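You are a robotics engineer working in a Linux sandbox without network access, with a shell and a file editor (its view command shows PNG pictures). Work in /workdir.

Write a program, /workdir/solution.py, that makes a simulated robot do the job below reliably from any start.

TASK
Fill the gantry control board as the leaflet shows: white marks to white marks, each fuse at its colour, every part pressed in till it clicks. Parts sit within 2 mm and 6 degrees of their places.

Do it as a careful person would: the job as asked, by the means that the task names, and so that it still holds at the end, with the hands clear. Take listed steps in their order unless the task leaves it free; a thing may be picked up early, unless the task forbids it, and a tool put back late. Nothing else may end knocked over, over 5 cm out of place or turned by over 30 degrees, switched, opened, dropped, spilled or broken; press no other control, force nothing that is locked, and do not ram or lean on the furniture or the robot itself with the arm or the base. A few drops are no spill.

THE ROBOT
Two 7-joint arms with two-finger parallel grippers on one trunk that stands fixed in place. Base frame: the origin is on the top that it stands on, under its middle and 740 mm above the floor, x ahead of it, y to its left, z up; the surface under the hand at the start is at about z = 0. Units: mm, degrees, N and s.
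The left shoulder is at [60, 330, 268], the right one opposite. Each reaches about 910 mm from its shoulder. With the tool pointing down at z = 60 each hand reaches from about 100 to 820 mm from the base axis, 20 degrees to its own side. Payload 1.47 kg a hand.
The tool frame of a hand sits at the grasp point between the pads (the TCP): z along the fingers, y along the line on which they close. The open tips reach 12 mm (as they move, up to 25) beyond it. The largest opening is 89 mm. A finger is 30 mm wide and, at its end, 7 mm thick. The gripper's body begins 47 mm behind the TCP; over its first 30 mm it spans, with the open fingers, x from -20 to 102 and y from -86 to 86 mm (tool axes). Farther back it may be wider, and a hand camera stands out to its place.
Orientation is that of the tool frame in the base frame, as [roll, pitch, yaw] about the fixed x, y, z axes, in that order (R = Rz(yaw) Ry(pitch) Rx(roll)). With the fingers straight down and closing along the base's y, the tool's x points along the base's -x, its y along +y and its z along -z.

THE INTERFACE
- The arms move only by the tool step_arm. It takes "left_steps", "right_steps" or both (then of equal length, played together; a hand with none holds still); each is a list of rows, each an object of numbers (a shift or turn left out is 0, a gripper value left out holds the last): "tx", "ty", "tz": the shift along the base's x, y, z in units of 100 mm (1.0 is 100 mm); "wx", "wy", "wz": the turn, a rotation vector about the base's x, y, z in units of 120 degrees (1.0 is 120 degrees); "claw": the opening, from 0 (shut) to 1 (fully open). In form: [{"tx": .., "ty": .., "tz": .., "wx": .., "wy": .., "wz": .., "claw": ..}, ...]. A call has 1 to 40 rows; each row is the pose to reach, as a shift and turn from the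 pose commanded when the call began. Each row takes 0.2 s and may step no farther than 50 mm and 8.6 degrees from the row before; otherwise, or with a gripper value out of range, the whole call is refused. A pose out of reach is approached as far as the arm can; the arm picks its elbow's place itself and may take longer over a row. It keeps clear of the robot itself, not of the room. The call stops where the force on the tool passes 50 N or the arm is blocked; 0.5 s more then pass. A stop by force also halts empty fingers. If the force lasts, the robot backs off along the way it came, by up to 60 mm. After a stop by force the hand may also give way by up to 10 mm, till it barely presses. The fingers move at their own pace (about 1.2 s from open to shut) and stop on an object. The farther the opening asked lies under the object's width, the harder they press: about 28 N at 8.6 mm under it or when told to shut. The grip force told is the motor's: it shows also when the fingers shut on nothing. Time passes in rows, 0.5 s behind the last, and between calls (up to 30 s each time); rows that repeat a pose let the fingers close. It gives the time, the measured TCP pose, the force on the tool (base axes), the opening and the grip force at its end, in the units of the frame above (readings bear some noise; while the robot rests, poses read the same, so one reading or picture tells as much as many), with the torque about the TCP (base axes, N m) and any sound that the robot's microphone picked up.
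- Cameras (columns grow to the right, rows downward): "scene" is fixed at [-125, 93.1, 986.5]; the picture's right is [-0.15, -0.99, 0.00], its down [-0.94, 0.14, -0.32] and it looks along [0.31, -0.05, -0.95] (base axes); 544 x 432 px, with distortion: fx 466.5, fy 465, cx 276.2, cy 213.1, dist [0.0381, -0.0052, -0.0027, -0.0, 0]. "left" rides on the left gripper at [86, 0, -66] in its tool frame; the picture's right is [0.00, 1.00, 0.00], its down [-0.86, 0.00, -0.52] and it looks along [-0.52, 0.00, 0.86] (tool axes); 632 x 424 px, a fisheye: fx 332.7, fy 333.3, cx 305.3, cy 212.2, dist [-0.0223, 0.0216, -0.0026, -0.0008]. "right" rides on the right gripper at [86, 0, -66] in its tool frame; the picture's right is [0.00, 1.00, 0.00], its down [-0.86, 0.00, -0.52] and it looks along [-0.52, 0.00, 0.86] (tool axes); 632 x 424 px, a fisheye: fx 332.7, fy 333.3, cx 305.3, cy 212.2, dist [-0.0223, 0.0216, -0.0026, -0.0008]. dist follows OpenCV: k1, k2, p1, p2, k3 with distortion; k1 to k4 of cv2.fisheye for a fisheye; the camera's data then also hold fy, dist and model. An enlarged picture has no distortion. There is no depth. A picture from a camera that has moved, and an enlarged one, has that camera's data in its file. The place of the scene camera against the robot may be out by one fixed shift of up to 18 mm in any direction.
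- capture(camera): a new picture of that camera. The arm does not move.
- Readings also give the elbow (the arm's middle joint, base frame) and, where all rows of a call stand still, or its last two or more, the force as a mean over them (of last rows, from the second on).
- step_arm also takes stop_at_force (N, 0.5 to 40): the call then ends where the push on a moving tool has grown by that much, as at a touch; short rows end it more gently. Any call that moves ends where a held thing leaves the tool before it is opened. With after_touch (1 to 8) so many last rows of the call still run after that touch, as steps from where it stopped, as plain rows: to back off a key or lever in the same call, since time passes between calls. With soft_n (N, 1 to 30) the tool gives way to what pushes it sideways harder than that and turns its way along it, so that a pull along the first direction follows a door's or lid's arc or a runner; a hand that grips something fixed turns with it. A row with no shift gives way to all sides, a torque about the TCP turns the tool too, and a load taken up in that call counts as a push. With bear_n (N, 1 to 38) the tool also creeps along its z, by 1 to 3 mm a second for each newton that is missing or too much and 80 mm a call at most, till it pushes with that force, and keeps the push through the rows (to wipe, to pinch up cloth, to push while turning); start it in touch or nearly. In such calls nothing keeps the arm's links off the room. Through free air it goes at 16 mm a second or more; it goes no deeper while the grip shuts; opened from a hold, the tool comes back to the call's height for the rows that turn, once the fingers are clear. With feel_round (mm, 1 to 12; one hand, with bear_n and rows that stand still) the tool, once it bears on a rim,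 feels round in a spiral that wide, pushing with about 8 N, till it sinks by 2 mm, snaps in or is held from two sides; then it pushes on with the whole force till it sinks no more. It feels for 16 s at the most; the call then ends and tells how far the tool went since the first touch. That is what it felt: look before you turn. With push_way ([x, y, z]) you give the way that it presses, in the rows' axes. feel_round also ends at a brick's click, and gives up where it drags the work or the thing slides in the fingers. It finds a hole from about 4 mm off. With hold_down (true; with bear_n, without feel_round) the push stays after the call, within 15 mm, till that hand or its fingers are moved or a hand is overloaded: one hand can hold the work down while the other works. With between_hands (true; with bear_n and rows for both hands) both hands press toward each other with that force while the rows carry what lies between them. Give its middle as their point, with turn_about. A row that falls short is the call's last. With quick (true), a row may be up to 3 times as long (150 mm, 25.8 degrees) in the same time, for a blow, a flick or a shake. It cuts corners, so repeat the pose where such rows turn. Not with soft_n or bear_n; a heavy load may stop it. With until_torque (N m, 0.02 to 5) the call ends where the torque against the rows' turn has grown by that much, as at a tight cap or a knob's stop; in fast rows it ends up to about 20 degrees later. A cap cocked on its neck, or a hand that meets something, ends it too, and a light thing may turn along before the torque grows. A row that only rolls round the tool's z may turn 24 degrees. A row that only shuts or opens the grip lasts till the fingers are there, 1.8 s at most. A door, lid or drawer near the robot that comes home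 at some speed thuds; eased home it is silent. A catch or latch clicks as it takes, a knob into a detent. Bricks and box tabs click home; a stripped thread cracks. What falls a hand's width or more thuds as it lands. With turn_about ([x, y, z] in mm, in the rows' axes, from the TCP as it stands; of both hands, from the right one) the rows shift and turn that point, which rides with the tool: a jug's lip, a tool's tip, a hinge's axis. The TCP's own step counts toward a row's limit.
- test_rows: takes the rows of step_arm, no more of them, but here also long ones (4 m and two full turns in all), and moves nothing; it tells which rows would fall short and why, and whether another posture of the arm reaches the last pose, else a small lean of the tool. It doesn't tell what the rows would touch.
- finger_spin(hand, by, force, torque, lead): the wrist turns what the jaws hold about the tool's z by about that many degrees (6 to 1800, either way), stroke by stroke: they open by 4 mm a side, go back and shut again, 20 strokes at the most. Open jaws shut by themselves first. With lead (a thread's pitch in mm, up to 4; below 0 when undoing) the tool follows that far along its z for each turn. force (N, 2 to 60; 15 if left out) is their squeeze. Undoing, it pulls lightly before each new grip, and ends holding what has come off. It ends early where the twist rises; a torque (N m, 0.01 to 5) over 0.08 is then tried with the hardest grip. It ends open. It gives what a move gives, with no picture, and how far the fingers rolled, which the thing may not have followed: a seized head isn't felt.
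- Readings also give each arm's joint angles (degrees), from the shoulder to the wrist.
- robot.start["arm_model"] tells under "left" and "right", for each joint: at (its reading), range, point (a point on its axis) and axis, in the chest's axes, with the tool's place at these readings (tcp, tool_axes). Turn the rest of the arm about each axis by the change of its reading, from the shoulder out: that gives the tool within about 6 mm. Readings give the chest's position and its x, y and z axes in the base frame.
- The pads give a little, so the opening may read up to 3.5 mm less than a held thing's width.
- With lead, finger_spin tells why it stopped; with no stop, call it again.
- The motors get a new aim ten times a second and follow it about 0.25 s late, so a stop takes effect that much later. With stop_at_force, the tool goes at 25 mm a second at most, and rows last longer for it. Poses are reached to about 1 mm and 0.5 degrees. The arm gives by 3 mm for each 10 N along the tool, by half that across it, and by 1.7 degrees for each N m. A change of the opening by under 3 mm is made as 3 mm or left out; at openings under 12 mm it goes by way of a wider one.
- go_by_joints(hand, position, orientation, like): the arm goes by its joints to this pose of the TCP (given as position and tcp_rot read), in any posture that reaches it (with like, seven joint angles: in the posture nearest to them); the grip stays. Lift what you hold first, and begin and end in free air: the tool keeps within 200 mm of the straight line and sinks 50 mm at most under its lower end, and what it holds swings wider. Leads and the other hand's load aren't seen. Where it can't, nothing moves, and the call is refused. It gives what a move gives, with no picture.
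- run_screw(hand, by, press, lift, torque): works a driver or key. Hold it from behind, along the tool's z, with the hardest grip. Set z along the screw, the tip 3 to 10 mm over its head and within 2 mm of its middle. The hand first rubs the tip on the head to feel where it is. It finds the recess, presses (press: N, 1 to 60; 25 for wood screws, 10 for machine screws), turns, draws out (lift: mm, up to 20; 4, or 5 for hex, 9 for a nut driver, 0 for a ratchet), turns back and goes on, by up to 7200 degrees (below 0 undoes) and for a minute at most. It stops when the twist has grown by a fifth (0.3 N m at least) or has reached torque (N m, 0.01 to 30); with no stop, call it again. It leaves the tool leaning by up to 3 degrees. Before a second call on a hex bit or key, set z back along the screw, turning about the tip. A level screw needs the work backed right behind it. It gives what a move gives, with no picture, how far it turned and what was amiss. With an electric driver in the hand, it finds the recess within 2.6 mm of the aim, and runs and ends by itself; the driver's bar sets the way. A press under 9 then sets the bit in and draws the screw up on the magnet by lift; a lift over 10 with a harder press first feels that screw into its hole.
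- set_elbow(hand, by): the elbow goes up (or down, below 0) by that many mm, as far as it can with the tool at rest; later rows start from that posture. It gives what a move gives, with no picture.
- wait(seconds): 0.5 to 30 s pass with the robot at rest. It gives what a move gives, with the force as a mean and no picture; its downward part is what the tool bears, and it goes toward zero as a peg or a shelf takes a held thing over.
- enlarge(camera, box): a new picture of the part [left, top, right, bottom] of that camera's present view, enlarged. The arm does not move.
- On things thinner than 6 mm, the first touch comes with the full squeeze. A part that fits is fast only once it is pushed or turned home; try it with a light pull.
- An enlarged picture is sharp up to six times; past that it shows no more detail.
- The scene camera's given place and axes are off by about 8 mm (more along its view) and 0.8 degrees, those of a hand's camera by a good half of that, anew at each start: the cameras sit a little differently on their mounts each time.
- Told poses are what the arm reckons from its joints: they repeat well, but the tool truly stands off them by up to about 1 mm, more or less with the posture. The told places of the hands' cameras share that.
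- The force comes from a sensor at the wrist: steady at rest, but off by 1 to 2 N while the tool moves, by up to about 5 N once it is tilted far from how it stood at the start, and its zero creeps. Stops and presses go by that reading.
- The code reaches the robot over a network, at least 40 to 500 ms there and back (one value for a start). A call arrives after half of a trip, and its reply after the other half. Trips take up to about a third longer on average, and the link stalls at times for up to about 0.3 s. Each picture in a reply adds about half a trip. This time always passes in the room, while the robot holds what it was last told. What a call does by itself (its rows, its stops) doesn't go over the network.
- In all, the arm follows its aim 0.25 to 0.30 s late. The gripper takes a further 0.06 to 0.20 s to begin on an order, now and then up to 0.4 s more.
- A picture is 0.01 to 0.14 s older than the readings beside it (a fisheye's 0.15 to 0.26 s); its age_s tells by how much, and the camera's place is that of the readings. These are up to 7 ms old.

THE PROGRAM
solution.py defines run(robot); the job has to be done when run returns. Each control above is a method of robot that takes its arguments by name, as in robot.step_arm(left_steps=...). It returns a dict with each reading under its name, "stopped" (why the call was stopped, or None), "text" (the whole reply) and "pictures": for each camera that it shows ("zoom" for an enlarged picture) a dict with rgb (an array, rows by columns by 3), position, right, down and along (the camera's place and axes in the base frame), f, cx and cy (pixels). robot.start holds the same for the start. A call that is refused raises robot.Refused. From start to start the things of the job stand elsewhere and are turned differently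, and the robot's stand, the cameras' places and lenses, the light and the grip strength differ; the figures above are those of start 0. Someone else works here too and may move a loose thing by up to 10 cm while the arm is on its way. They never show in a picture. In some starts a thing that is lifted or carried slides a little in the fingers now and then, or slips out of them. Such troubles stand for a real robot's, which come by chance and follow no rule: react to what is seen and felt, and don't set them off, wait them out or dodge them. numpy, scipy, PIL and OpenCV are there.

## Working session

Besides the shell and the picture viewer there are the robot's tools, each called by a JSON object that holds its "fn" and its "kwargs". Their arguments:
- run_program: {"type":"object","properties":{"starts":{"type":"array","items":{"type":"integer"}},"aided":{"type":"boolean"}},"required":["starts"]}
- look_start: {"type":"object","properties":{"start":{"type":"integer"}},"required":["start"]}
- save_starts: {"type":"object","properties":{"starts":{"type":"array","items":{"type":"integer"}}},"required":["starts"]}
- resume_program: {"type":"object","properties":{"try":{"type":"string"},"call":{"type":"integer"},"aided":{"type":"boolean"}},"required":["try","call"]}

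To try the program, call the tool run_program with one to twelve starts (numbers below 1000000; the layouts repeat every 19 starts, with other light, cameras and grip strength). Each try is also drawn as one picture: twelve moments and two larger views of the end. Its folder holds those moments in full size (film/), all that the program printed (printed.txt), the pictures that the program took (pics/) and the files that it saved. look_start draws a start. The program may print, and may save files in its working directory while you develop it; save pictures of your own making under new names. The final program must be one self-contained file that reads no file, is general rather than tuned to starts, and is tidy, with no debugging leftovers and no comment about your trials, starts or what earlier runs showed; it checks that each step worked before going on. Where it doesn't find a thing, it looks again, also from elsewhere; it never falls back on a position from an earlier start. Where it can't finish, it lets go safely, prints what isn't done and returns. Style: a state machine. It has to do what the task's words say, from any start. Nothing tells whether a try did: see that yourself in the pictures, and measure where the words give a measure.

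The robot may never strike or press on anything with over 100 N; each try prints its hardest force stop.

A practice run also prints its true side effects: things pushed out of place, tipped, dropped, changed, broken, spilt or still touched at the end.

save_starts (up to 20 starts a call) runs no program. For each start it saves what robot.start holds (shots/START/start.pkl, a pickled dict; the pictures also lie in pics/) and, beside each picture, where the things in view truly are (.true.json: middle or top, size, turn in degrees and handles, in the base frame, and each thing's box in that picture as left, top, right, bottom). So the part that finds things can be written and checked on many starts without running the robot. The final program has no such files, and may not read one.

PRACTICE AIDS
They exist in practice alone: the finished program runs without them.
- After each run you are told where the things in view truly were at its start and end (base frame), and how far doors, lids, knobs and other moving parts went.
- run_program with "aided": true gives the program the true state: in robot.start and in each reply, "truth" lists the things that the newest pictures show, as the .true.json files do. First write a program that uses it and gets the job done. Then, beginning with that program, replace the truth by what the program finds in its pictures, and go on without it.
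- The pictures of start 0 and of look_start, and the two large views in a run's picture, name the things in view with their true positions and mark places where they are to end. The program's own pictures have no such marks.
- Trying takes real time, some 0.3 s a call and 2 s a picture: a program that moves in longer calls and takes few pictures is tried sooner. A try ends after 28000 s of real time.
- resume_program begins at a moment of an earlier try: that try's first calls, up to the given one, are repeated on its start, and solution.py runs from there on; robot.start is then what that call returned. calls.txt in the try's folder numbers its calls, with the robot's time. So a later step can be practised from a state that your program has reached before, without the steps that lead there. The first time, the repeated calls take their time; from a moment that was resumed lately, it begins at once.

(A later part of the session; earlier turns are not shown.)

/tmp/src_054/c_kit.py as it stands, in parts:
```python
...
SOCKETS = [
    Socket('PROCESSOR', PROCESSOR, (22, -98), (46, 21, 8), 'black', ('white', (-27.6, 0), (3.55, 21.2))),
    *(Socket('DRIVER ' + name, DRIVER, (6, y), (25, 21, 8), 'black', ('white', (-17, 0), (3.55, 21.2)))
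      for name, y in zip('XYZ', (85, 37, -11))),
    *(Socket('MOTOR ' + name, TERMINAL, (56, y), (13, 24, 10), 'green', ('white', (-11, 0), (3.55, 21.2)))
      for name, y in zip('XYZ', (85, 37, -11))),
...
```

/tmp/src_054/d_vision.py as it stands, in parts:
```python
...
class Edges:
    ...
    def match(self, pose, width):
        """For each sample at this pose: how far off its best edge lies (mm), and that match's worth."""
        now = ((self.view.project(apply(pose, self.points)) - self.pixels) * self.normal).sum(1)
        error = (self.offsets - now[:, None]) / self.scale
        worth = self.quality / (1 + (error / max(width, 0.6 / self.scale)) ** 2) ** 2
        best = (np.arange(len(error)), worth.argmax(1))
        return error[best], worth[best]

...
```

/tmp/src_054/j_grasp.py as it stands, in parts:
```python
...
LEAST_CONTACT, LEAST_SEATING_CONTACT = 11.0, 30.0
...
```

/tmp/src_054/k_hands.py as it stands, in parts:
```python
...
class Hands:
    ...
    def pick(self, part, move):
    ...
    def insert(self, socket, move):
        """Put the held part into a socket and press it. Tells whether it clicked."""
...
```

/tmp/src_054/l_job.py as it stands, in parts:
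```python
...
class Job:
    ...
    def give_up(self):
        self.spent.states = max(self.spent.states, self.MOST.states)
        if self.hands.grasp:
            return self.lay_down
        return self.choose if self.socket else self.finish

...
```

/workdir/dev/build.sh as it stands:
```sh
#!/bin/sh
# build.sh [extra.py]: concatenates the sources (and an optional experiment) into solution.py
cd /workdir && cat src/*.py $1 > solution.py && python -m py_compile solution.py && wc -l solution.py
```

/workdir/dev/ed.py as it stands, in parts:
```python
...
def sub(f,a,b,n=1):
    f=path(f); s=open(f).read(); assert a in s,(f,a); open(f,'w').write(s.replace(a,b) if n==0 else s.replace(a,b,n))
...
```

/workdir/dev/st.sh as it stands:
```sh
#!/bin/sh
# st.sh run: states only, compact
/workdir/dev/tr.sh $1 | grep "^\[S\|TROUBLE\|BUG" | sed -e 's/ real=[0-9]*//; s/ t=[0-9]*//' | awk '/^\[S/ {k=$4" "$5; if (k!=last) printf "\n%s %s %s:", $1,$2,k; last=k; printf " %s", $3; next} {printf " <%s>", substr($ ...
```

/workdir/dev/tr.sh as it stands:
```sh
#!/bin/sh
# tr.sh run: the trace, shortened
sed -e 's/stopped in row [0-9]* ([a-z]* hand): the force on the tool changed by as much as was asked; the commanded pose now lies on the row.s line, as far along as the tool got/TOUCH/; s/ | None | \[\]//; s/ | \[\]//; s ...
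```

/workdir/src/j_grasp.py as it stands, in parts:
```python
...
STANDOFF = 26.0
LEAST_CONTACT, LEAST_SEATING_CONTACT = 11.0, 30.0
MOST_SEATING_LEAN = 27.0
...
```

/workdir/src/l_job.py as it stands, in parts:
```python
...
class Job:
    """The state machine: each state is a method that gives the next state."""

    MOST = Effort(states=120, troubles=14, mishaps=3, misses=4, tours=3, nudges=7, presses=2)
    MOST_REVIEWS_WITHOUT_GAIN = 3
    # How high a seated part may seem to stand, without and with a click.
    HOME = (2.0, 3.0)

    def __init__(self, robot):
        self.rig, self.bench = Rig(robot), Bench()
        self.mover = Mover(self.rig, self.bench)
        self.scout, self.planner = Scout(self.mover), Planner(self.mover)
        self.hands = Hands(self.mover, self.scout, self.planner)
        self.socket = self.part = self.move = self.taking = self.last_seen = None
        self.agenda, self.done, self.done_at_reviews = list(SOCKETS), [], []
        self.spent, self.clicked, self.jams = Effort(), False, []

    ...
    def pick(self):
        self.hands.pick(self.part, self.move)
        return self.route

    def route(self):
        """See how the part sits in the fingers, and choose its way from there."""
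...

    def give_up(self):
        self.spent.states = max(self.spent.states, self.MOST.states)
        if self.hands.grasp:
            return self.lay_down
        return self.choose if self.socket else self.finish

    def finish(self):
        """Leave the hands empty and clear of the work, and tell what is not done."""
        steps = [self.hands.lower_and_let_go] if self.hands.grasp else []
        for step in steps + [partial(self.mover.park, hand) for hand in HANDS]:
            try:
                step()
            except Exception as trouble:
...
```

```bash
cd /workdir; cat > /tmp/ins_stats.py <<'EOF'
import re,glob,collections
for f in sorted(glob.glob('runs/0[3-5]*/trace.txt')):
    txt=open(f).read()
    blocks=re.split(r'\n(?=\[S\d+ )',txt)
    for i,b in enumerate(blocks):
        m=re.match(r'\[S(\d+) .*?\] insert (.*)',b)
        if not m: continue
        goals=re.findall(r'goal .*? from here (\[.*?\]) (hold\d w\S+) .*? A(\d+)',b)
        nb=len(re.findall(r"\{'bear_n",b))
        if not goals: continue
        nxt=[re.match(r'\[S\d+ .*?\] (\w+)',x).group(1) for x in blocks[i+1:i+6]]
        if len(goals)>2 or nb!=1 or 'w19' in goals[0][1]:
            print(f.split('/')[1][:3],f.split('/')[1][9:],'S'+m.group(1),m.group(2),goals[0][1],goals[0][2],goals[-1][2],'n',nb,re.sub(r'\s+',' ',goals[-1][0]) if len(goals)>2 else '',' '.join(nxt[:4]))
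EOF
python3 /tmp/ins_stats.py | cut -c1-170
```

```text
030 47 S86 2200 uF hold1 w18 62 62 n 1 [-1.14 -0.7 -1.27 -0.58 -0.34 0.71] release verify press verify
031 38 S103 15 A hold0 w19 35 36 n 1  release verify choose locate
031 39 S8 PROCESSOR hold1 w12 44 87 n 1 [ 3.93 0.02 -3.48 0.32 -7.77 0.22] release verify press verify
031 41 S8 PROCESSOR hold1 w12 67 100 n 1 [-2.7 -0.06 -2.49 0.17 5.4 0.05] release verify press verify
031 49 S85 2200 uF hold1 w18 78 93 n 1 [-0.84 2.3 -0.56 3.19 0.03 -0.83] release verify press recover
031 49 S136 RELAY A hold0 w27 178 173 n 1 [ 2.19 -0.87 -1.84 -1.52 -6.75 0.96] release verify press verify
031 50 S59 MOTOR Y hold0 w13 149 152 n 3 [ -5.12 0.04 -11.43 0.11 0.05 -0.06] release recover verify choose
035 41 S168 20 A hold0 w19 36 0 n 1 [ -1.18 -0.06 5.27 -0.12 -16.87 -0.17] release verify press verify
036 41 S59 20 A hold0 w19 34 34 n 1  release verify choose review
037 57 S66 MOTOR Z hold0 w13 193 193 n 2 [ -2.6 -0.02 -11.45 -0.26 0.14 -0.19] release verify choose locate
037 57 S99 15 A hold0 w19 36 37 n 1  recover route lay_down locate
037 58 S8 PROCESSOR hold1 w12 41 72 n 1 [ 2.59 -0.32 -2.21 -0.4 -5.72 0.52] release verify press verify
037 58 S77 MOTOR Y hold1 w22 139 139 n 4 [-1.63 -4.24 -3.16 -6.8 3.09 0.13] release verify press verify
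037 66 S84 2200 uF hold1 w18 78 93 n 2 [ -0.48 -1.7 -13.96 -1.64 -3.16 -6.24] release verify choose locate
037 68 S62 MOTOR Z hold0 w13 235 235 n 2 [ -0.24 -0.12 -12.24 -0.2 0.76 -0.22] release verify choose locate
037 74 S89 2200 uF hold1 w18 78 78 n 1 [-3.35 0.79 1.47 -0. -1.99 0.94] release verify search locate
039 1100 S8 PROCESSOR hold1 w12 32 40 n 1 [ 0.3 0.24 -0.24 0.35 0.49 0.33] release verify press verify
039 1102 S195 15 A hold0 w19 27 27 n 1  release verify choose locate
039 1104 S96 MOTOR Z hold1 w22 81 85 n 2 [ -1.48 0.33 -12.2 0.38 -1.67 -0.07] release verify choose locate
039 1110 S192 RELAY B hold1 w27 164 178 n 1 [ 2.59 -0.73 -3.8 -0.87 -2.71 0.01] release verify press verify
039 1111 S121 2200 uF hold1 w18 93 93 n 1 [-4.69 0.87 -2.19 1.28 0.28 0.51] release verify press verify
043 2003 S101 2200 uF hold1 w18 78 93 n 1 [ 0.89 -0.56 -1.99 -0.43 -1.95 0.84] release verify press verify
043 2004 S25 DRIVER X hold0 w13.8 78 97 n 1 [-2.48 -1.33 -1.13 -1.54 3.27 0.35] release verify press verify
043 2006 S93 2200 uF hold1 w18 93 93 n 1 [-1.96 -0.17 -2.43 -0. 1.22 -0.5 ] release verify press verify
043 2007 S91 2200 uF hold1 w18 46 62 n 1 [-2.06 0.39 -2.39 0.33 1.44 0.41] release verify press verify
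043 2012 S8 PROCESSOR hold1 w12 32 33 n 1 [ 0.03 0.29 -0.19 0.56 1.22 0.48] release verify press verify
043 2012 S118 2200 uF hold1 w18 87 93 n 2 [ 0.27 -0.59 -11.13 0.14 -0.22 -0.09] release verify choose locate
043 2014 S115 2200 uF hold1 w18 93 93 n 1 [-1.73 0.2 -2.04 0.48 0.67 2.14] release verify press verify
043 2014 S139 15 A hold0 w19 34 34 n 1  release verify choose locate
043 2015 S44 DRIVER Y hold0 w13.8 85 85 n 2 [-5.64 0.17 -9.01 -0.06 1.28 0.04] release verify choose locate
049 100 S26 DRIVER Y hold0 w13.8 105 107 n 1 [-0.66 0.18 -2.73 -0.2 0.28 -0.57] release verify press verify
049 105 S83 2200 uF hold1 w18 78 78 n 1 [ 4. -3.14 -0.13 -3.69 -3.63 0.91] release verify press verify
049 112 S8 PROCESSOR hold1 w12 37 41 n 1 [ 0.57 0.2 -0.49 0.36 0.15 0.41] release verify press verify
049 126 S99 2200 uF hold1 w18 62 62 n 1 [-1.28 -0.1 -2.68 -0.06 0.85 1.3 ] release verify press verify
049 126 S157 10 A hold1 w5.4 101 101 n 1 [-0.91 -0.62 -2.73 -0.91 0.08 0.56] release verify press verify
049 88 S75 MOTOR Y hold0 w13 132 134 n 2 [ -2.79 0.42 -11.59 0.34 -0.6 -0.04] release verify choose locate
049 88 S97 2200 uF hold1 w18 46 62 n 1 [-2.23 -0.29 -2.74 -0.18 1.66 1.9 ] release verify press verify
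049 95 S103 15 A hold0 w19 14 14 n 1  release verify choose locate
049 96 S8 PROCESSOR hold1 w12 38 64 n 1 [ 3.83 -0.15 -3.08 -0.21 -7.54 -0.02] release verify press verify
049 96 S37 DRIVER Z hold0 w13.8 82 84 n 1 [ 0.39 -1.25 -1.34 -1.69 0.1 0.49] release verify press verify
050 126 S13 2200 uF hold1 w18 46 62 n 1 [-0.89 -1.25 -2.84 -1.19 0.31 0.4 ] release verify press verify
050 126 S59 15 A hold1 w5.4 101 108 n 2 [ -1. 0.53 -11.49 0.17 0.54 0.04] release verify choose locate
054 102 S172 10 A hold0 w19 35 21 n 1 [-3.27 0.54 -0.21 0.74 -8.96 0.97] release verify search locate
054 117 S8 PROCESSOR hold1 w12 59 64 n 1 [-3.83 0.22 -0.76 0.27 5.91 -0.53] release verify press verify
```

```bash
cd /workdir; dev/st.sh 054_start91 | tail -8; awk '/S112 /,/S140 /' runs/054_start91/trace.txt | cut -c1-210 | head -90; cat dev/ed.py
```

```text
[S59 c264] MOTOR Z: locate approach aim pick route insert release verify choose
[S68 c291] 2200 uF: locate approach aim pick route pass_over route insert release verify choose
[S79 c343] 20 A: locate approach aim pick route pass_over route insert release verify choose
[S90 c403] 15 A: locate approach aim pick route lay_down <the left hand was stopped (left hand): t> recover <the left hand ends 11 mm from its aim> recover locate locate survey locate approach aim pick route pass_over route insert release verify choose
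[S112 c550] 10 A: locate approach aim pick route pass_over route insert <the left hand was stopped (left hand): t> recover search locate approach make_room nudge <the left fingers met something 15 mm ear> recover locate approach make_room nudge locate approach aim pick route lay_down <the right hand was stopped (right hand):> recover search locate approach aim pick route pass_over route insert release verify choose
[S150 c731] RELAY A: locate approach aim pick route insert release verify choose
[S159 c760] RELAY B: locate approach aim pick route insert release verify choose
[S168 c787] None : review finish
[S112 c550 t=853 real=863] locate 10 A
      #552 step_arm right {} pos [252.2, -113.5, 116.6] F [0.8, 0.4, 0.5] w 88.8 g 0.1 | None | []
    inspect [ 246.99 -119.19    2.65] (array([ 246.37, -121.02,    2.84]), array([ 0.,  1., -0.]), 0.7)
[S113 c560 t=866 real=878] approach 10 A
    plan [ 246.37 -121.02    2.72] ('right', 6.6, 'hold0 w19 +13 z[ 0. -1.  0.] x[0. 0. 1.] tip[  0.    -2.18 -11.  ] A18')
      #561 step_arm right {} pos [296.6, -171.2, 90.8] F [1.1, 0.0, 0.5] w 32.1 g 0.1 | None | []
[S114 c563 t=876 real=888] aim 10 A
    followed#114 red fuse worth 0.72 sup 0.91 moved [-0.07 -0.19  0.04] turned [-0.14 -0.19  0.03]
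[S115 c565 t=877 real=890] pick 10 A
      #568 step_arm right {'stop_at_force': 4.0} pos [254.5, -132.0, 24.7] F [0.6, 0.4, 2.9] w 31.6 g 0.0 | None | []
      #569 step_arm right {} pos [254.7, -131.8, 25.1] F [0.5, 0.1, 4.1] w 19.2 g 28.2 | None | []
[S116 c571 t=886 real=895] route 10 A
    held#115 red fuse worth 0.63 sup 0.87 moved [ 0.28 -0.    0.23] turned [-0.09  0.56  0.46]
    meeting hold0 w19 +13 z[ 0.   -1.   -0.01] x[ 0.01 -0.01  1.  ] tip[ -0.11  -2.34 -10.77] A20 -> hold1 w5.4 +11 z[ 0.  0. -1.] x[-1.  0.  0.] tip[0.   0.   7.71] A101 [('right', array([ 290.15, -166.24,   9
[S117 c573 t=887 real=897] pass_over 10 A
      #576 step_arm left {} pos [366.2, 441.0, 318.2] F [-0.2, -0.4, 0.7] w 15.9 g 0.0 | None | []
    followed#116 red fuse worth 0.59 sup 0.99 moved [ 0.11 -0.04  0.24] turned [ 0.63 -0.01 -0.43]
      #583 step_arm left {'stop_at_force': 4.0} pos [290.4, -120.2, 105.3] F [-0.4, -1.1, 0.2] w 15.9 g 0.1 | None | []
      #584 step_arm left {} pos [290.4, -120.1, 105.1] F [-0.6, -1.3, 0.3] w 5.7 g 27.0 | None | []
      #585 step_arm right {} pos [290.5, -165.9, 90.8] F [0.8, -0.2, 0.6] w 28.1 g 0.1 | None | []
[S118 c586 t=906 real=911] route 10 A
    held#117 red fuse worth 0.19 sup 0.84 moved [-0.02 -0.18 -0.15] turned [-0.   -0.06 -0.01]
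[S119 c588 t=907 real=913] insert 10 A
      #590 go_by_joints left {} pos [271.3, 56.0, 108.8] F [-0.3, -0.1, 0.3] w 0.0 g 21.7 | stopped (left hand): the held thing left the tool; the commanded pose is now the measured one | []
  TROUBLE the left hand was stopped (left hand): the held thing left the tool; the commanded pose is now the measured one
[S120 c590 t=914 real=917] recover 10 A
      #591 step_arm left {} pos [271.4, 55.2, 108.5] F [-0.1, -0.4, 0.5] w 0.0 g 21.4 | None | []
      #592 step_arm left {} pos [271.4, 55.2, 108.5] F [0.0, -0.5, 0.5] w 24.8 g 0.0 | None | []
[S121 c594 t=919 real=919] search 10 A
      #596 step_arm left {} pos [291.6, 74.9, 355.3] F [-0.4, -0.7, -1.2] w 88.8 g 0.1 | None | []
    stock#118 relay [238, 319, 18] t0 0.78; relay [126, 92, 18] t0 0.66; red fu [286, 50, 17] t88 0.28 || doubtful 
[S122 c598 t=924 real=924] locate 10 A
    inspect [285.7   50.04  16.53] (array([286.55,  50.33,  14.57]), array([ 0.,  1., -0.]), 0.59)
[S123 c607 t=934 real=937] approach 10 A
    plan [286.55  50.33  14.74] None
[S124 c607 t=934 real=939] make_room 10 A
[S125 c607 t=934 real=939] nudge 10 A
    nudging [] [286.55  50.33  14.74] ('left', array([316.55,  96.2 ,  41.45]), array([-1.,  0.,  0.]), array([ 0.  ,  0.31, -0.95]), array([-82.2,   0. ,   0. ]), 89.0)
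      #608 step_arm left {} pos [249.4, 71.8, 121.8] F [-0.2, -0.4, -0.1] w 88.8 g 0.1 | None | []
      #611 step_arm left {'stop_at_force': 4.0} pos [317.0, 91.5, 55.7] F [-0.3, -0.6, 0.3] w 88.8 g 0.0 | stopped in row 8 (left hand): the force on the tool changed by as much as was asked; the commanded pose
  TROUBLE the left fingers met something 15 mm early
[S126 c612 t=945 real=949] recover 10 A
[S127 c614 t=947 real=950] locate 10 A
    inspect [286.55  50.33  14.74] (array([286.88,  50.35,  15.24]), array([0., 1., 0.]), 0.53)
[S128 c623 t=956 real=962] approach 10 A
    plan [286.88  50.35  14.73] None
[S129 c623 t=956 real=963] make_room 10 A
[S130 c623 t=956 real=963] nudge 10 A
    nudging [] [286.88  50.35  14.73] ('left', array([316.88,  96.23,  41.45]), array([ 1., -0.,  0.]), array([ 0.  ,  0.31, -0.95]), array([-82.2,   0. ,   0. ]), 89.0)
      #624 step_arm left {} pos [289.1, 111.3, 110.7] F [-0.9, -1.1, -0.1] w 88.8 g 0.0 | None | []
      #628 step_arm left {'stop_at_force': 4.0} pos [317.1, 95.8, 41.6] F [0.1, 0.2, 1.6] w 88.8 g 0.0 | None | []
      #629 step_arm left {'stop_at_force': 6.0} pos [289.6, 96.2, 41.0] F [0.3, -0.6, 0.5] w 88.8 g 0.0 | None | []
      #630 step_arm left {'stop_at_force': 6.0} pos [262.2, 96.1, 41.1] F [0.1, -0.3, 0.4] w 88.8 g 0.1 | None | []
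      #631 step_arm left {'stop_at_force': 6.0} pos [234.8, 95.6, 41.4] F [0.4, -0.2, 0.5] w 88.8 g 0.1 | None | []
    inspect [206.1   49.42  14.73] None
    stock#128 relay [238, 319, 18] t0 0.78; relay [126, 92, 18] t0 0.76; red fu [225, 36, 15] t90 0.22 || doubtful 
[S131 c645 t=1011 real=997] locate 10 A
    inspect [225.47  36.21  14.66] (array([226.2 ,  36.82,  15.37]), array([-0.,  1., -0.]), 0.59)
[S132 c654 t=1021 real=1009] approach 10 A
    plan [226.2   36.82  14.75] ('right', 14.2, 'hold2 w19.85 +9 z[ 0. -1.  0.] x[1. 0. 0.] tip[17.5  -2.14  3.  ] A22')
      #655 step_arm right {} pos [366.1, -441.2, 317.7] F [0.5, 0.4, 0.1] w 28.1 g 0.1 | None | []
[S133 c659 t=1033 real=1015] aim 10 A
    followed#132 red fuse worth 0.64 sup 0.84 moved [-0.15 -0.55  0.13] turned [-0.03 -0.09  0.16]
[S134 c661 t=1034 real=1016] pick 10 A
      #664 step_arm right {'stop_at_force': 4.0} pos [209.7, 41.6, 37.5] F [0.3, 0.0, 1.0] w 28.1 g 0.0 | stopped in row 10 (right hand): the force on the tool changed by as much as was asked; the commanded pos
      #665 step_arm right {} pos [209.8, 41.8, 37.7] F [0.5, 0.7, 1.2] w 19.7 g 28.6 | None | []
[S135 c667 t=1043 real=1020] route 10 A
    held#133 red fuse worth 0.67 sup 0.92 moved [-0.19 -0.16 -0.28] turned [ 0.02  0.25 -0.05]
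[S136 c669 t=1044 real=1022] lay_down 10 A
      #670 go_by_joints right {} pos [274.4, -75.8, 105.7] F [0.6, 0.9, -0.1] w 0.0 g 22.3 | stopped (right hand): the held thing left the tool; the commanded pose is now the measured one | []
  TROUBLE the right hand was stopped (right hand): the held thing left the tool; the commanded pose is now the measured one
[S137 c670 t=1047 real=1024] recover 10 A
      #671 step_arm right {} pos [274.7, -75.5, 106.0] F [0.7, 0.5, 0.5] w 0.0 g 22.8 | None | []
      #672 step_arm right {} pos [274.7, -75.4, 105.9] F [0.6, 0.4, 0.1] w 40.0 g 0.1 | None | []
[S138 c674 t=1052 real=1025] search 10 A
      #676 step_arm right {} pos [246.8, -110.9, 358.6] F [0.7, 0.0, 0.4] w 88.3 g 0.1 | None | []
    stock#134 relay [238, 319, 18] t0 0.78; relay [126, 92, 18] t0 0.76; red fu [242, -113, 10] t90 0.35 || doubtful 
[S139 c678 t=1057 real=1029] locate 10 A
    inspect [ 241.91 -112.95    9.5 ] (array([ 240.83, -110.88,    9.42]), array([1., 0., 0.]), 0.59)
[S140 c688 t=1070 real=1040] approach 10 A
import glob
def path(f): return '/workdir/'+f if '/' in f else glob.glob(f'/workdir/src/{f}*.py')[0]
def sub(f,a,b,n=1):
    f=path(f); s=open(f).read(); assert a in s,(f,a); open(f,'w').write(s.replace(a,b) if n==0 else s.replace(a,b,n))
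def between(f,a,b,new):
    f=path(f); s=open(f).read(); i=s.index(a); j=s.index(b,i) if b else len(s); open(f,'w').write(s[:i]+new+s[j:])
```

```bash
cd /workdir; for d in runs/049_* runs/054_* runs/043_*; do n=$(grep -c "\] give_up" $d/trace.txt 2>/dev/null); m=$(grep -c "\] review" $d/trace.txt 2>/dev/null); [ "$n" != 0 -o "$m" != 1 ] && echo $d give_up $n review $m; done
cd dev; python3 - <<'EOF'
from ed import *
sub('j','LEAST_CONTACT, LEAST_SEATING_CONTACT = 11.0, 30.0','LEAST_CONTACT, LEAST_SEATING_CONTACT = 11.0, 40.0')
sub('l','''    MOST_REVIEWS_WITHOUT_GAIN = 3
''','''    MOST_FRESH_BEGINNINGS, MOST_REVIEWS_WITHOUT_GAIN = 2, 3
''')
sub('l','''        self.agenda, self.done, self.done_at_reviews = list(SOCKETS), [], []
''','''        self.agenda, self.done, self.begun_afresh, self.done_at_reviews = list(SOCKETS), [], [], []
''')
sub('l','''        self.hands.pick(self.part, self.move)
        return self.route
''','''        self.hands.pick(self.part, self.move)
        self.spent.nudges, self.jams = 0, []
        return self.route
''')
sub('l','''    def give_up(self):
        self.spent.states = max(self.spent.states, self.MOST.states)
        if self.hands.grasp:
            return self.lay_down
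        return self.choose if self.socket else self.finish
''','''    def give_up(self):
        """Empty the hands. To keep the leaflet's order, the step is begun afresh before it is passed over."""
        self.spent.states = max(self.spent.states, self.MOST.states)
        if self.hands.grasp:
            return self.lay_down
        if not self.socket:
            return self.finish
        if self.begun_afresh.count(self.socket) < self.MOST_FRESH_BEGINNINGS:
            self.begun_afresh.append(self.socket)
            self.agenda.insert(0, self.socket)
        return self.choose
''')
EOF
cd ..; cat dev/go.sh; ls dev; cat dev/x_trace.py 2>/dev/null | head -120
```

```text
runs/049_start105 give_up 0 review 2
runs/054_start102 give_up 1 review 2
#!/bin/sh
# go.sh "args of traced": builds solution.py with the tracing wrapper
cd /workdir; (cat dev/spy.py; echo "def run(robot): traced(robot, $1)") > /tmp/x.py; dev/build.sh /tmp/x.py
__pycache__
at.py
ba0.py
build.sh
dset.py
e1.py
e2.py
e3.py
e4.py
ed.py
fb.py
fitdims.py
fp.py
go.sh
h.py
kin0.py
lib.py
mk_true.py
mont.py
sh_d.py
show.py
spy.py
st.sh
sum.sh
t_bench.py
t_black.py
t_board.py
t_cal.py
t_cal2.py
t_cal3.py
t_dplan.py
t_drop.py
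t_flat.py
t_follow.py
t_held.py
t_hold2.py
t_ik.py
t_inside.py
t_kin.py
t_lean.py
t_m.py
t_miss.py
t_mos.py
t_mos2.py
t_mos3.py
t_mos4.py
t_mos5.py
t_moves.py
t_nudge.py
t_park.py
t_parts.py
t_parts2.py
t_plan.py
t_r8.py
t_roll.py
t_scan.py
t_search.py
t_seated.py
t_self.py
t_self2.py
t_state.py
t_stock.py
t_stock3.py
t_stripe.py
t_stripe2.py
t_stripe3.py
t_twin.py
t_why.py
t_wide.py
t_wide2.py
t_x.py
t_y.py
tab.py
tr.sh
which.txt
x.sh
x_drag.py
x_drop.py
x_joints.py
x_late.py
x_pick.py
x_press.py
x_prof.py
x_ref.py
x_round.py
x_scan.py
x_self.py
x_stress.py
x_survey.py
```

```bash
cd /workdir; cat dev/spy.py
```

```text
# ---- development aids
import pickle, time, os, traceback, re
np.set_printoptions(suppress=True, precision=2, linewidth=170)
LOG = []; MOVES = []; TRACE = open('trace.txt', 'w')
def say(*a): print(*a, file=TRACE, flush=True)
class Spy:
    def __init__(s, robot):
        s.r = robot; s.start = robot.start; s.Refused = robot.Refused; s.last = dict(robot.start); s.tag = None; s.n = 0; s.job = None
    def __getattr__(s, name):
        def f(**k):
            try:
                r = getattr(s.r, name)(**k)
            except s.Refused as e:
                h = k.get('hand', 'left'); say('      REFUSED', name, h, str(e)[:24], 'from', np.array(s.last[h + '_position']), np.round(s.last[h + '_joint angles']), 'to', np.array(k.get('position', 0)), np.round(k.get('like', 0)))
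                MOVES.append(dict(ok=False, k=k, last={a: b for a, b in s.last.items() if a not in ('pictures', 'text', 'truth')})); raise
            if name == 'go_by_joints': MOVES.append(dict(ok=True, k=k, last={a: b for a, b in s.last.items() if a not in ('pictures', 'text', 'truth')}, after=r[k['hand'] + '_joint angles'], took=r['time'] - s.last['time']))
            s.n += 1
            if name != 'test_rows': s.last.update(r)
            elif 'every row is in reach' not in r['text']: say('      test:', r['text'][:260].replace('\n', ' '))
            if name == 'enlarge':
                LOG.append(dict(tag=s.tag, camera=s.job and s.job.rig.camera(k['camera']), n=s.n, hand=k['camera'], picture=r['pictures']['zoom'], truth=r.get('truth'),
                                reading={a: b for a, b in s.last.items() if a not in ('pictures', 'text', 'truth')}))
            extra = {a: b for a, b in k.items() if not a.endswith('_steps')} if name == 'step_arm' else {}
            sound = r.get('heard') or []
            h = 'left' if 'left_steps' in k or k.get('hand') == 'left' else 'right'
            claw = name == 'step_arm' and 'claw' in k[h + '_steps'][0]
            if extra or sound or r.get('stopped') or claw:
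                say(f'      #{s.n} {name} {h} {extra} pos {r.get(h + "_position")} F {r.get(h + "_ft_force")} w {r.get(h + "_gripper_width")} g {r.get(h + "_grip_force")} | {r.get("stopped")} | {sound}')
            return r
        return f
def save_log():
    for l in LOG:
        l['picture'] = dict(l['picture'], rgb=cv2.imencode('.jpg', l['picture']['rgb'], [cv2.IMWRITE_JPEG_QUALITY, 96, cv2.IMWRITE_JPEG_SAMPLING_FACTOR, cv2.IMWRITE_JPEG_SAMPLING_FACTOR_444])[1])
    pickle.dump(LOG, open('log.pkl', 'wb'))
def desc(g): return f'hold{g.hold.axis} w{g.hold.width} +{g.opening-g.hold.width:.0f} z{g.tool[:3,2]} x{g.tool[:3,0]} tip{apply(g.tool,(0,0,tip_reach(g.hold.width)))} A{g.contact():.0f}'
def wrap_method(cls, name, after):
    old = getattr(cls, name)
    def new(self, *a, **k):
        r = old(self, *a, **k); after(self, r, *a, **k); return r
    setattr(cls, name, new)
_followed = followed
def followed(view, part, stiffness, rotations, slack, *more):
    r = _followed(view, part, stiffness, rotations, slack, *more)
    say(f'    followed#{len(LOG)-1} {part.kind.name} worth {r.worth:.2f} sup {r.support:.2f} moved {r.middle - part.middle} turned {untwist(inverse(part.pose) @ r.pose)[3:]}')
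    LOG[-1].setdefault('fits', []).append((part.kind.name, part.pose, r.pose, r.worth)); LOG[-1]['camera'] = view.camera
    return r
_in_fingers = in_fingers
def in_fingers(view, part, tool, play):
    r = _in_fingers(view, part, tool, play)
    say(f'    held#{len(LOG)-1} {part.kind.name} worth {r.worth:.2f} sup {r.support:.2f} moved {(r.middle - part.middle) @ tool[:3,:3]} turned {untwist(inverse(tool) @ r.pose @ inverse(part.pose) @ tool)[3:]}')
    LOG[-1].setdefault('fits', []).append((part.kind.name, part.pose, r.pose, r.worth)); LOG[-1]['camera'] = view.camera
    return r
wrap_method(Planner, 'picking', lambda s, m, p, so: say('    plan', p.middle, m and (m.hand, round(float(m.cost), 1), desc(m.grasp))))
wrap_method(Hands, 'sight_socket', lambda s, g, *a, **k: say('    goal', g[:3, 3], 'from here', untwist(inverse(g) @ s.rig.tool(s.hand)), desc(s.grasp)))
wrap_method(Scout, 'inspect', lambda s, m, p: say('    inspect', p.middle, m and (m.middle, m.pose[2, :3], round(float(m.worth), 2))))
wrap_method(Hands, 'height_seen', lambda s, h, *a: say(f'    height#{len(LOG)-1}', h))
wrap_method(Planner, 'meeting', lambda s, m, h, a, b: say('    meeting', desc(a), '->', desc(b), m and [(x.hand, x.pose[:3, 3], x.pose[:3, 2]) for x in m]))
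def snapshot(job):
    b = job.bench; P = lambda p: (p.kind.name, p.pose, p.worth); h = job.hands
    return dict(board=b.board, leaflet=b.leaflet, holder=b.holder, corr=dict(job.rig.correction), mount=job.rig.mount, loose=[P(p) for p in b.loose], doubtful=[P(p) for p in b.doubtful],
                seated={s.name: P(p) for s, p in b.seated.items()}, aim=dict(job.rig.aim), res=[])
def restore(job, d):
    b = job.bench; P = lambda t: Part(next(k for k in KINDS if k.name == t[0]), t[1], t[2])
    b.board, b.leaflet, b.holder, job.rig.correction, job.rig.mount, job.rig.aim = d['board'], d['leaflet'], d['holder'], d['corr'], d['mount'], d['aim']
    b.loose, b.doubtful = [P(t) for t in d['loose']], [P(t) for t in d['doubtful']]
    b.seated = {s: P(d['seated'][s.name]) for s in SOCKETS if s.name in d['seated']}; job.scout.tours = 1
def freeze(o, memo):
    if id(o) in memo: return memo[id(o)]
    if isinstance(o, Kind): return {'@': 'kind', 'n': o.name}
    if isinstance(o, Socket): return {'@': 'socket', 'n': o.name}
    if isinstance(o, (Part, Grasp, Move, Hold, Effort)):
        memo[id(o)] = d = {'@': type(o).__name__}; d['v'] = {k: freeze(v, memo) for k, v in vars(o).items()}; return d
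    if isinstance(o, dict): return {'@': 'dict', 'v': [(freeze(k, memo), freeze(v, memo)) for k, v in o.items()]}
    if isinstance(o, (list, tuple)): return type(o)(freeze(v, memo) for v in o)
    return o.copy() if isinstance(o, np.ndarray) else o
def thaw(o, memo):
    if isinstance(o, (list, tuple)): return type(o)(thaw(v, memo) for v in o)
    if not isinstance(o, dict): return o
    if id(o) in memo: return memo[id(o)]
    t = o['@']
    if t == 'kind': return next(k for k in KINDS if k.name == o['n'])
    if t == 'socket': return next(k for k in SOCKETS if k.name == o['n'])
    if t == 'dict': return {thaw(k, memo): thaw(v, memo) for k, v in o['v']}
    memo[id(o)] = r = globals()[t](**{k: thaw(v, memo) for k, v in o['v'].items()}); return r
def holders(job): return dict(job=job, bench=job.bench, mover=job.mover, hands=job.hands, scout=job.scout, planner=job.planner, rig=job.rig)
SKIP = ('rig', 'bench', 'mover', 'hands', 'scout', 'planner', 'robot', 'reading', 'arms', 'lenses', 'postures')
def full(job): return freeze({n: {k: v for k, v in vars(o).items() if k not in SKIP and not callable(v)} for n, o in holders(job).items()}, {})
def unfull(job, d):
    for n, attrs in thaw(d, {}).items(): vars(holders(job)[n]).update(attrs)
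SNAPS = {}; STATES = []
def traced(robot, resume=None, only=None, state=None):
    """resume=(run, call) restores the bench at a choose; state=(run, index) restores everything at any state"""
    robot = Spy(robot); t0 = time.time(); old = resume or state
    if old:
        first = f'/workdir/runs/{old[0]}/start.pkl'
        first = pickle.load(open(first if os.path.exists(first) else f'/workdir/shots/{old[0].split("start")[1]}/start.pkl', 'rb'))
        now = {**first, **robot.start, 'pictures': first['pictures']}
        robot.start = first; job = Job(robot); job.rig.reading = dict(now); robot.last = dict(now)
    else:
        job = Job(robot)
    robot.job = job
    pickle.dump({k: v for k, v in robot.start.items()}, open('start.pkl', 'wb'))
    for name in [n for n in vars(Job) if not n.startswith('_') and n != 'run' and callable(getattr(Job, n)) and getattr(Job, n).__code__.co_argcount == 1]:
        def w(f=getattr(job, name), name=name):
            robot.tag = (name, job.socket and job.socket.name)
            if name == 'choose': SNAPS[robot.n] = snapshot(job)
            say(f'[S{len(STATES)} c{robot.n} t={job.rig.reading["time"]:.0f} real={time.time() - t0:.0f}] {name} {job.socket and job.socket.name}')
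            STATES.append(dict(name=name, n=robot.n, time=job.rig.reading['time'], state=full(job), reading={a: b for a, b in job.rig.reading.items() if a not in ('pictures', 'text', 'truth')}))
            try: return f()
            except Trouble as e: say('  TROUBLE', e); raise
            except Exception: say('  BUG', traceback.format_exc()[-900:]); raise
        w.__name__ = name
        setattr(job, name, w)
    if resume:
        d = pickle.load(open(f'/workdir/runs/{resume[0]}/snaps.pkl', 'rb'))[resume[1]]; robot.n = resume[1]
        restore(job, d); job.begin = job.choose; job.done = list(job.bench.seated)
    if state:
        d = pickle.load(open(f'/workdir/runs/{state[0]}/states.pkl', 'rb'))[state[1]]; robot.n = d['n']
        unfull(job, d['state']); job.rig.reading = {**d['reading'], **{k: v for k, v in now.items() if k in d['reading'] and first.get(k) is not v}}; job.begin = getattr(job, d['name'])
    if only is not None: job.agenda = [s for s in SOCKETS if s.name in only]
    try: job.run()
    except Exception: print(traceback.format_exc()[-900:])
    finally:
        save_log(); pickle.dump(SNAPS, open('snaps.pkl', 'wb')); pickle.dump(STATES, open('states.pkl', 'wb')); pickle.dump(MOVES, open('moves.pkl', 'wb'))
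        if SNAPS: pickle.dump(SNAPS[min(SNAPS)], open('bench.pkl', 'wb'))
    print('time', job.rig.reading['time'], 'real', round(time.time() - t0), 'seated', len(job.done))
wrap_method(Planner, 'nudging', lambda s, m, p, j: say('    nudging', j, p.middle, m and (m[1].hand, m[1].pose[:3, 3], m[1].pose[:3, 0], m[1].pose[:3, 2], m[0].way, m[0].opening)))
_righted = righted
def righted(view, part):
    r = _righted(view, part)
    if r is not part: say(f'    RIGHTED#{len(LOG)-1} {part.kind.name} {part.worth:.2f}/{part.support:.2f} -> {r.worth:.2f}/{r.support:.2f}')
    return r
_brief = lambda P: '; '.join(f'{p.kind.name[:6]} {p.middle.round().astype(int).tolist()} t{lean(p.pose[:3,2]):.0f} {p.worth:.2f}' for p in P)
wrap_method(Scout, 'take_stock', lambda s, r, *a: say(f'    stock#{len(LOG)-1}', _brief(s.bench.loose), '|| doubtful', _brief(sorted(s.bench.doubtful, key=lambda p: -p.worth)[:4])))
```

```bash
cd /workdir; dev/go.sh "state=('054_start102',183)"; python3 -c "import ast;ast.parse(open('solution.py').read())" && echo ok
```

```text
2903 solution.py
ok
```

{"fn": "resume_program", "kwargs": {"try": "054_start102", "call": 906}}

```text
start 102: the program ran to its end; ended at 1801 s after 187 calls; force stops 0; side effects: none; picture: runs/055_start102/film.png
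truly, at the start (base frame, mm): purple stepper driver middle [276.0, 221.0, 12.0], turned -140.0 degrees; green terminal block middle [291.0, -161.0, 12.0], turned 135.0 degrees; purple stepper driver middle [470.0, 6.0, 12.0], turned -80.0 degrees; green terminal block middle [236.0, -298.0, 12.0], turned -48.0 degrees; purple stepper driver middle [206.0, 307.0, 12.0], turned -68.0 degrees; green terminal block middle [475.0, -43.0, 12.0], turned 38.0 degrees; red fuse middle [511.0, -202.0, 3.0], turned -121.0 degrees; blue fuse middle [449.0, -230.0, 3.0], turned 100.0 degrees; yellow fuse middle [307.0, -258.0, 3.0], turned 178.0 degrees; black relay middle [360.0, 256.0, 18.0], turned 98.0 degrees; black relay middle [221.0, 237.0, 18.0], turned -107.0 degrees; blue processor module middle [337.0, 363.0, 10.0], turned -145.0 degrees; brown capacitor middle [218.0, -111.0, 9.0], turned 179.0 degrees; control board leaflet middle [621.0, 48.0, 133.0], turned -91.0 degrees; pink parts holder middle [385.0, -195.0, 8.0], turned -90.0 degrees; white puzzle piece middle [430.0, -368.0, 16.0], turned 96.0 degrees
truly, at the end (base frame, mm): purple stepper driver middle [351.0, 29.0, 26.0], turned -90.0 degrees; green terminal block middle [401.0, 125.0, 26.0], turned -90.0 degrees; purple stepper driver middle [351.0, 125.0, 26.0], turned -90.0 degrees; green terminal block middle [401.0, 77.0, 27.0], turned -90.0 degrees; purple stepper driver middle [351.0, 77.0, 26.0], turned -90.0 degrees; green terminal block middle [401.0, 29.0, 26.0], turned -91.0 degrees; red fuse middle [295.0, 26.0, 24.0], turned -90.0 degrees; blue fuse middle [295.0, -4.0, 24.0], turned -90.0 degrees; yellow fuse middle [295.0, -34.0, 24.0], turned -90.0 degrees; black relay middle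 [297.0, 128.0, 32.0], turned -90.0 degrees; black relay middle [297.0, 76.0, 33.0], turned -90.0 degrees; blue processor module middle [367.0, -58.0, 24.0], turned -90.0 degrees; brown capacitor middle [377.0, -13.0, 34.0], turned -90.0 degrees; dark output flange middle [352.0, 550.0, 26.0], turned -80.0 degrees; pink puzzle piece middle [390.0, -475.0, 16.0], turned 176.0 degrees; red puzzle piece middle [280.0, -480.0, 16.0], turned 10.0 degrees
All parts are seated.
time 1800.9 real 193 seated 13
```

```bash
cd /workdir; dev/st.sh 055_start102; dev/go.sh "state=('054_start102',168)"
```

```text
[S0 c906] 10 A: approach make_room nudge give_up choose locate approach make_room nudge approach aim pick route lay_down locate approach aim pick route pass_over route insert release verify choose
[S25 c1008] RELAY A: locate approach aim pick route insert release verify choose
[S34 c1035] RELAY B: locate approach aim pick route insert release verify choose
[S43 c1064] None : review finish
2903 solution.py
```

{"fn": "resume_program", "kwargs": {"try": "054_start102", "call": 788}}

```text
start 102: the program ran to its end; ended at 1566 s after 162 calls; force stops 0; side effects: none; picture: runs/056_start102/film.png
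truly, at the start (base frame, mm): purple stepper driver middle [276.0, 221.0, 12.0], turned -140.0 degrees; green terminal block middle [291.0, -161.0, 12.0], turned 135.0 degrees; purple stepper driver middle [470.0, 6.0, 12.0], turned -80.0 degrees; green terminal block middle [236.0, -298.0, 12.0], turned -48.0 degrees; purple stepper driver middle [206.0, 307.0, 12.0], turned -68.0 degrees; green terminal block middle [475.0, -43.0, 12.0], turned 38.0 degrees; red fuse middle [511.0, -202.0, 3.0], turned -121.0 degrees; blue fuse middle [449.0, -230.0, 3.0], turned 100.0 degrees; yellow fuse middle [307.0, -258.0, 3.0], turned 178.0 degrees; black relay middle [360.0, 256.0, 18.0], turned 98.0 degrees; black relay middle [221.0, 237.0, 18.0], turned -107.0 degrees; blue processor module middle [337.0, 363.0, 10.0], turned -145.0 degrees; brown capacitor middle [218.0, -111.0, 9.0], turned 179.0 degrees; control board leaflet middle [621.0, 48.0, 133.0], turned -91.0 degrees; pink parts holder middle [385.0, -195.0, 8.0], turned -90.0 degrees; white puzzle piece middle [430.0, -368.0, 16.0], turned 96.0 degrees
truly, at the end (base frame, mm): purple stepper driver middle [351.0, 29.0, 26.0], turned -90.0 degrees; green terminal block middle [401.0, 125.0, 26.0], turned -90.0 degrees; purple stepper driver middle [351.0, 125.0, 26.0], turned -90.0 degrees; green terminal block middle [401.0, 77.0, 27.0], turned -90.0 degrees; purple stepper driver middle [351.0, 77.0, 26.0], turned -90.0 degrees; green terminal block middle [401.0, 29.0, 26.0], turned -91.0 degrees; red fuse middle [295.0, 26.0, 24.0], turned -90.0 degrees; blue fuse middle [295.0, -4.0, 24.0], turned -90.0 degrees; yellow fuse middle [295.0, -34.0, 24.0], turned -90.0 degrees; black relay middle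 [297.0, 76.0, 32.0], turned -90.0 degrees; black relay middle [297.0, 128.0, 32.0], turned -90.0 degrees; blue processor module middle [367.0, -58.0, 24.0], turned -90.0 degrees; brown capacitor middle [377.0, -13.0, 34.0], turned -90.0 degrees; dark output flange middle [352.0, 550.0, 26.0], turned -80.0 degrees; pink puzzle piece middle [390.0, -475.0, 16.0], turned 176.0 degrees; red puzzle piece middle [280.0, -480.0, 16.0], turned 10.0 degrees
10 A: the left hand has no free way to [171.  57.  70.].
All parts are seated.
time 1565.9 real 208 seated 13
```

```bash
cd /workdir; dev/st.sh 056_start102; cd dev; python3 - <<'EOF'
from ed import *
sub('l','''            self.agenda.insert(0, self.socket)
        return self.choose
''','''            self.agenda.insert(0, self.socket)
        else:
            print(f'{self.socket.name} is passed over.')
        return self.choose
''')
EOF
cd ..; dev/build.sh; python3 -c "import ast;ast.parse(open('solution.py').read())" && echo ok; grep -n "open(\|pickle\|say(" solution.py; cp -r src /tmp/src_057; cp solution.py /tmp/solution_057.py; python3 -m pyflakes solution.py 2>&1 | head
```

```text
[S0 c788] 10 A: approach aim pick route lay_down <the left hand has no free way to [171. 5> recover route lay_down locate approach aim pick route pass_over route insert release verify choose
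[S19 c865] RELAY A: locate approach aim pick route insert release verify choose
[S28 c894] RELAY B: locate approach aim pick route insert release verify choose
[S37 c921] None : review finish
2768 solution.py
ok
python3.13: No module named pyflakes
```

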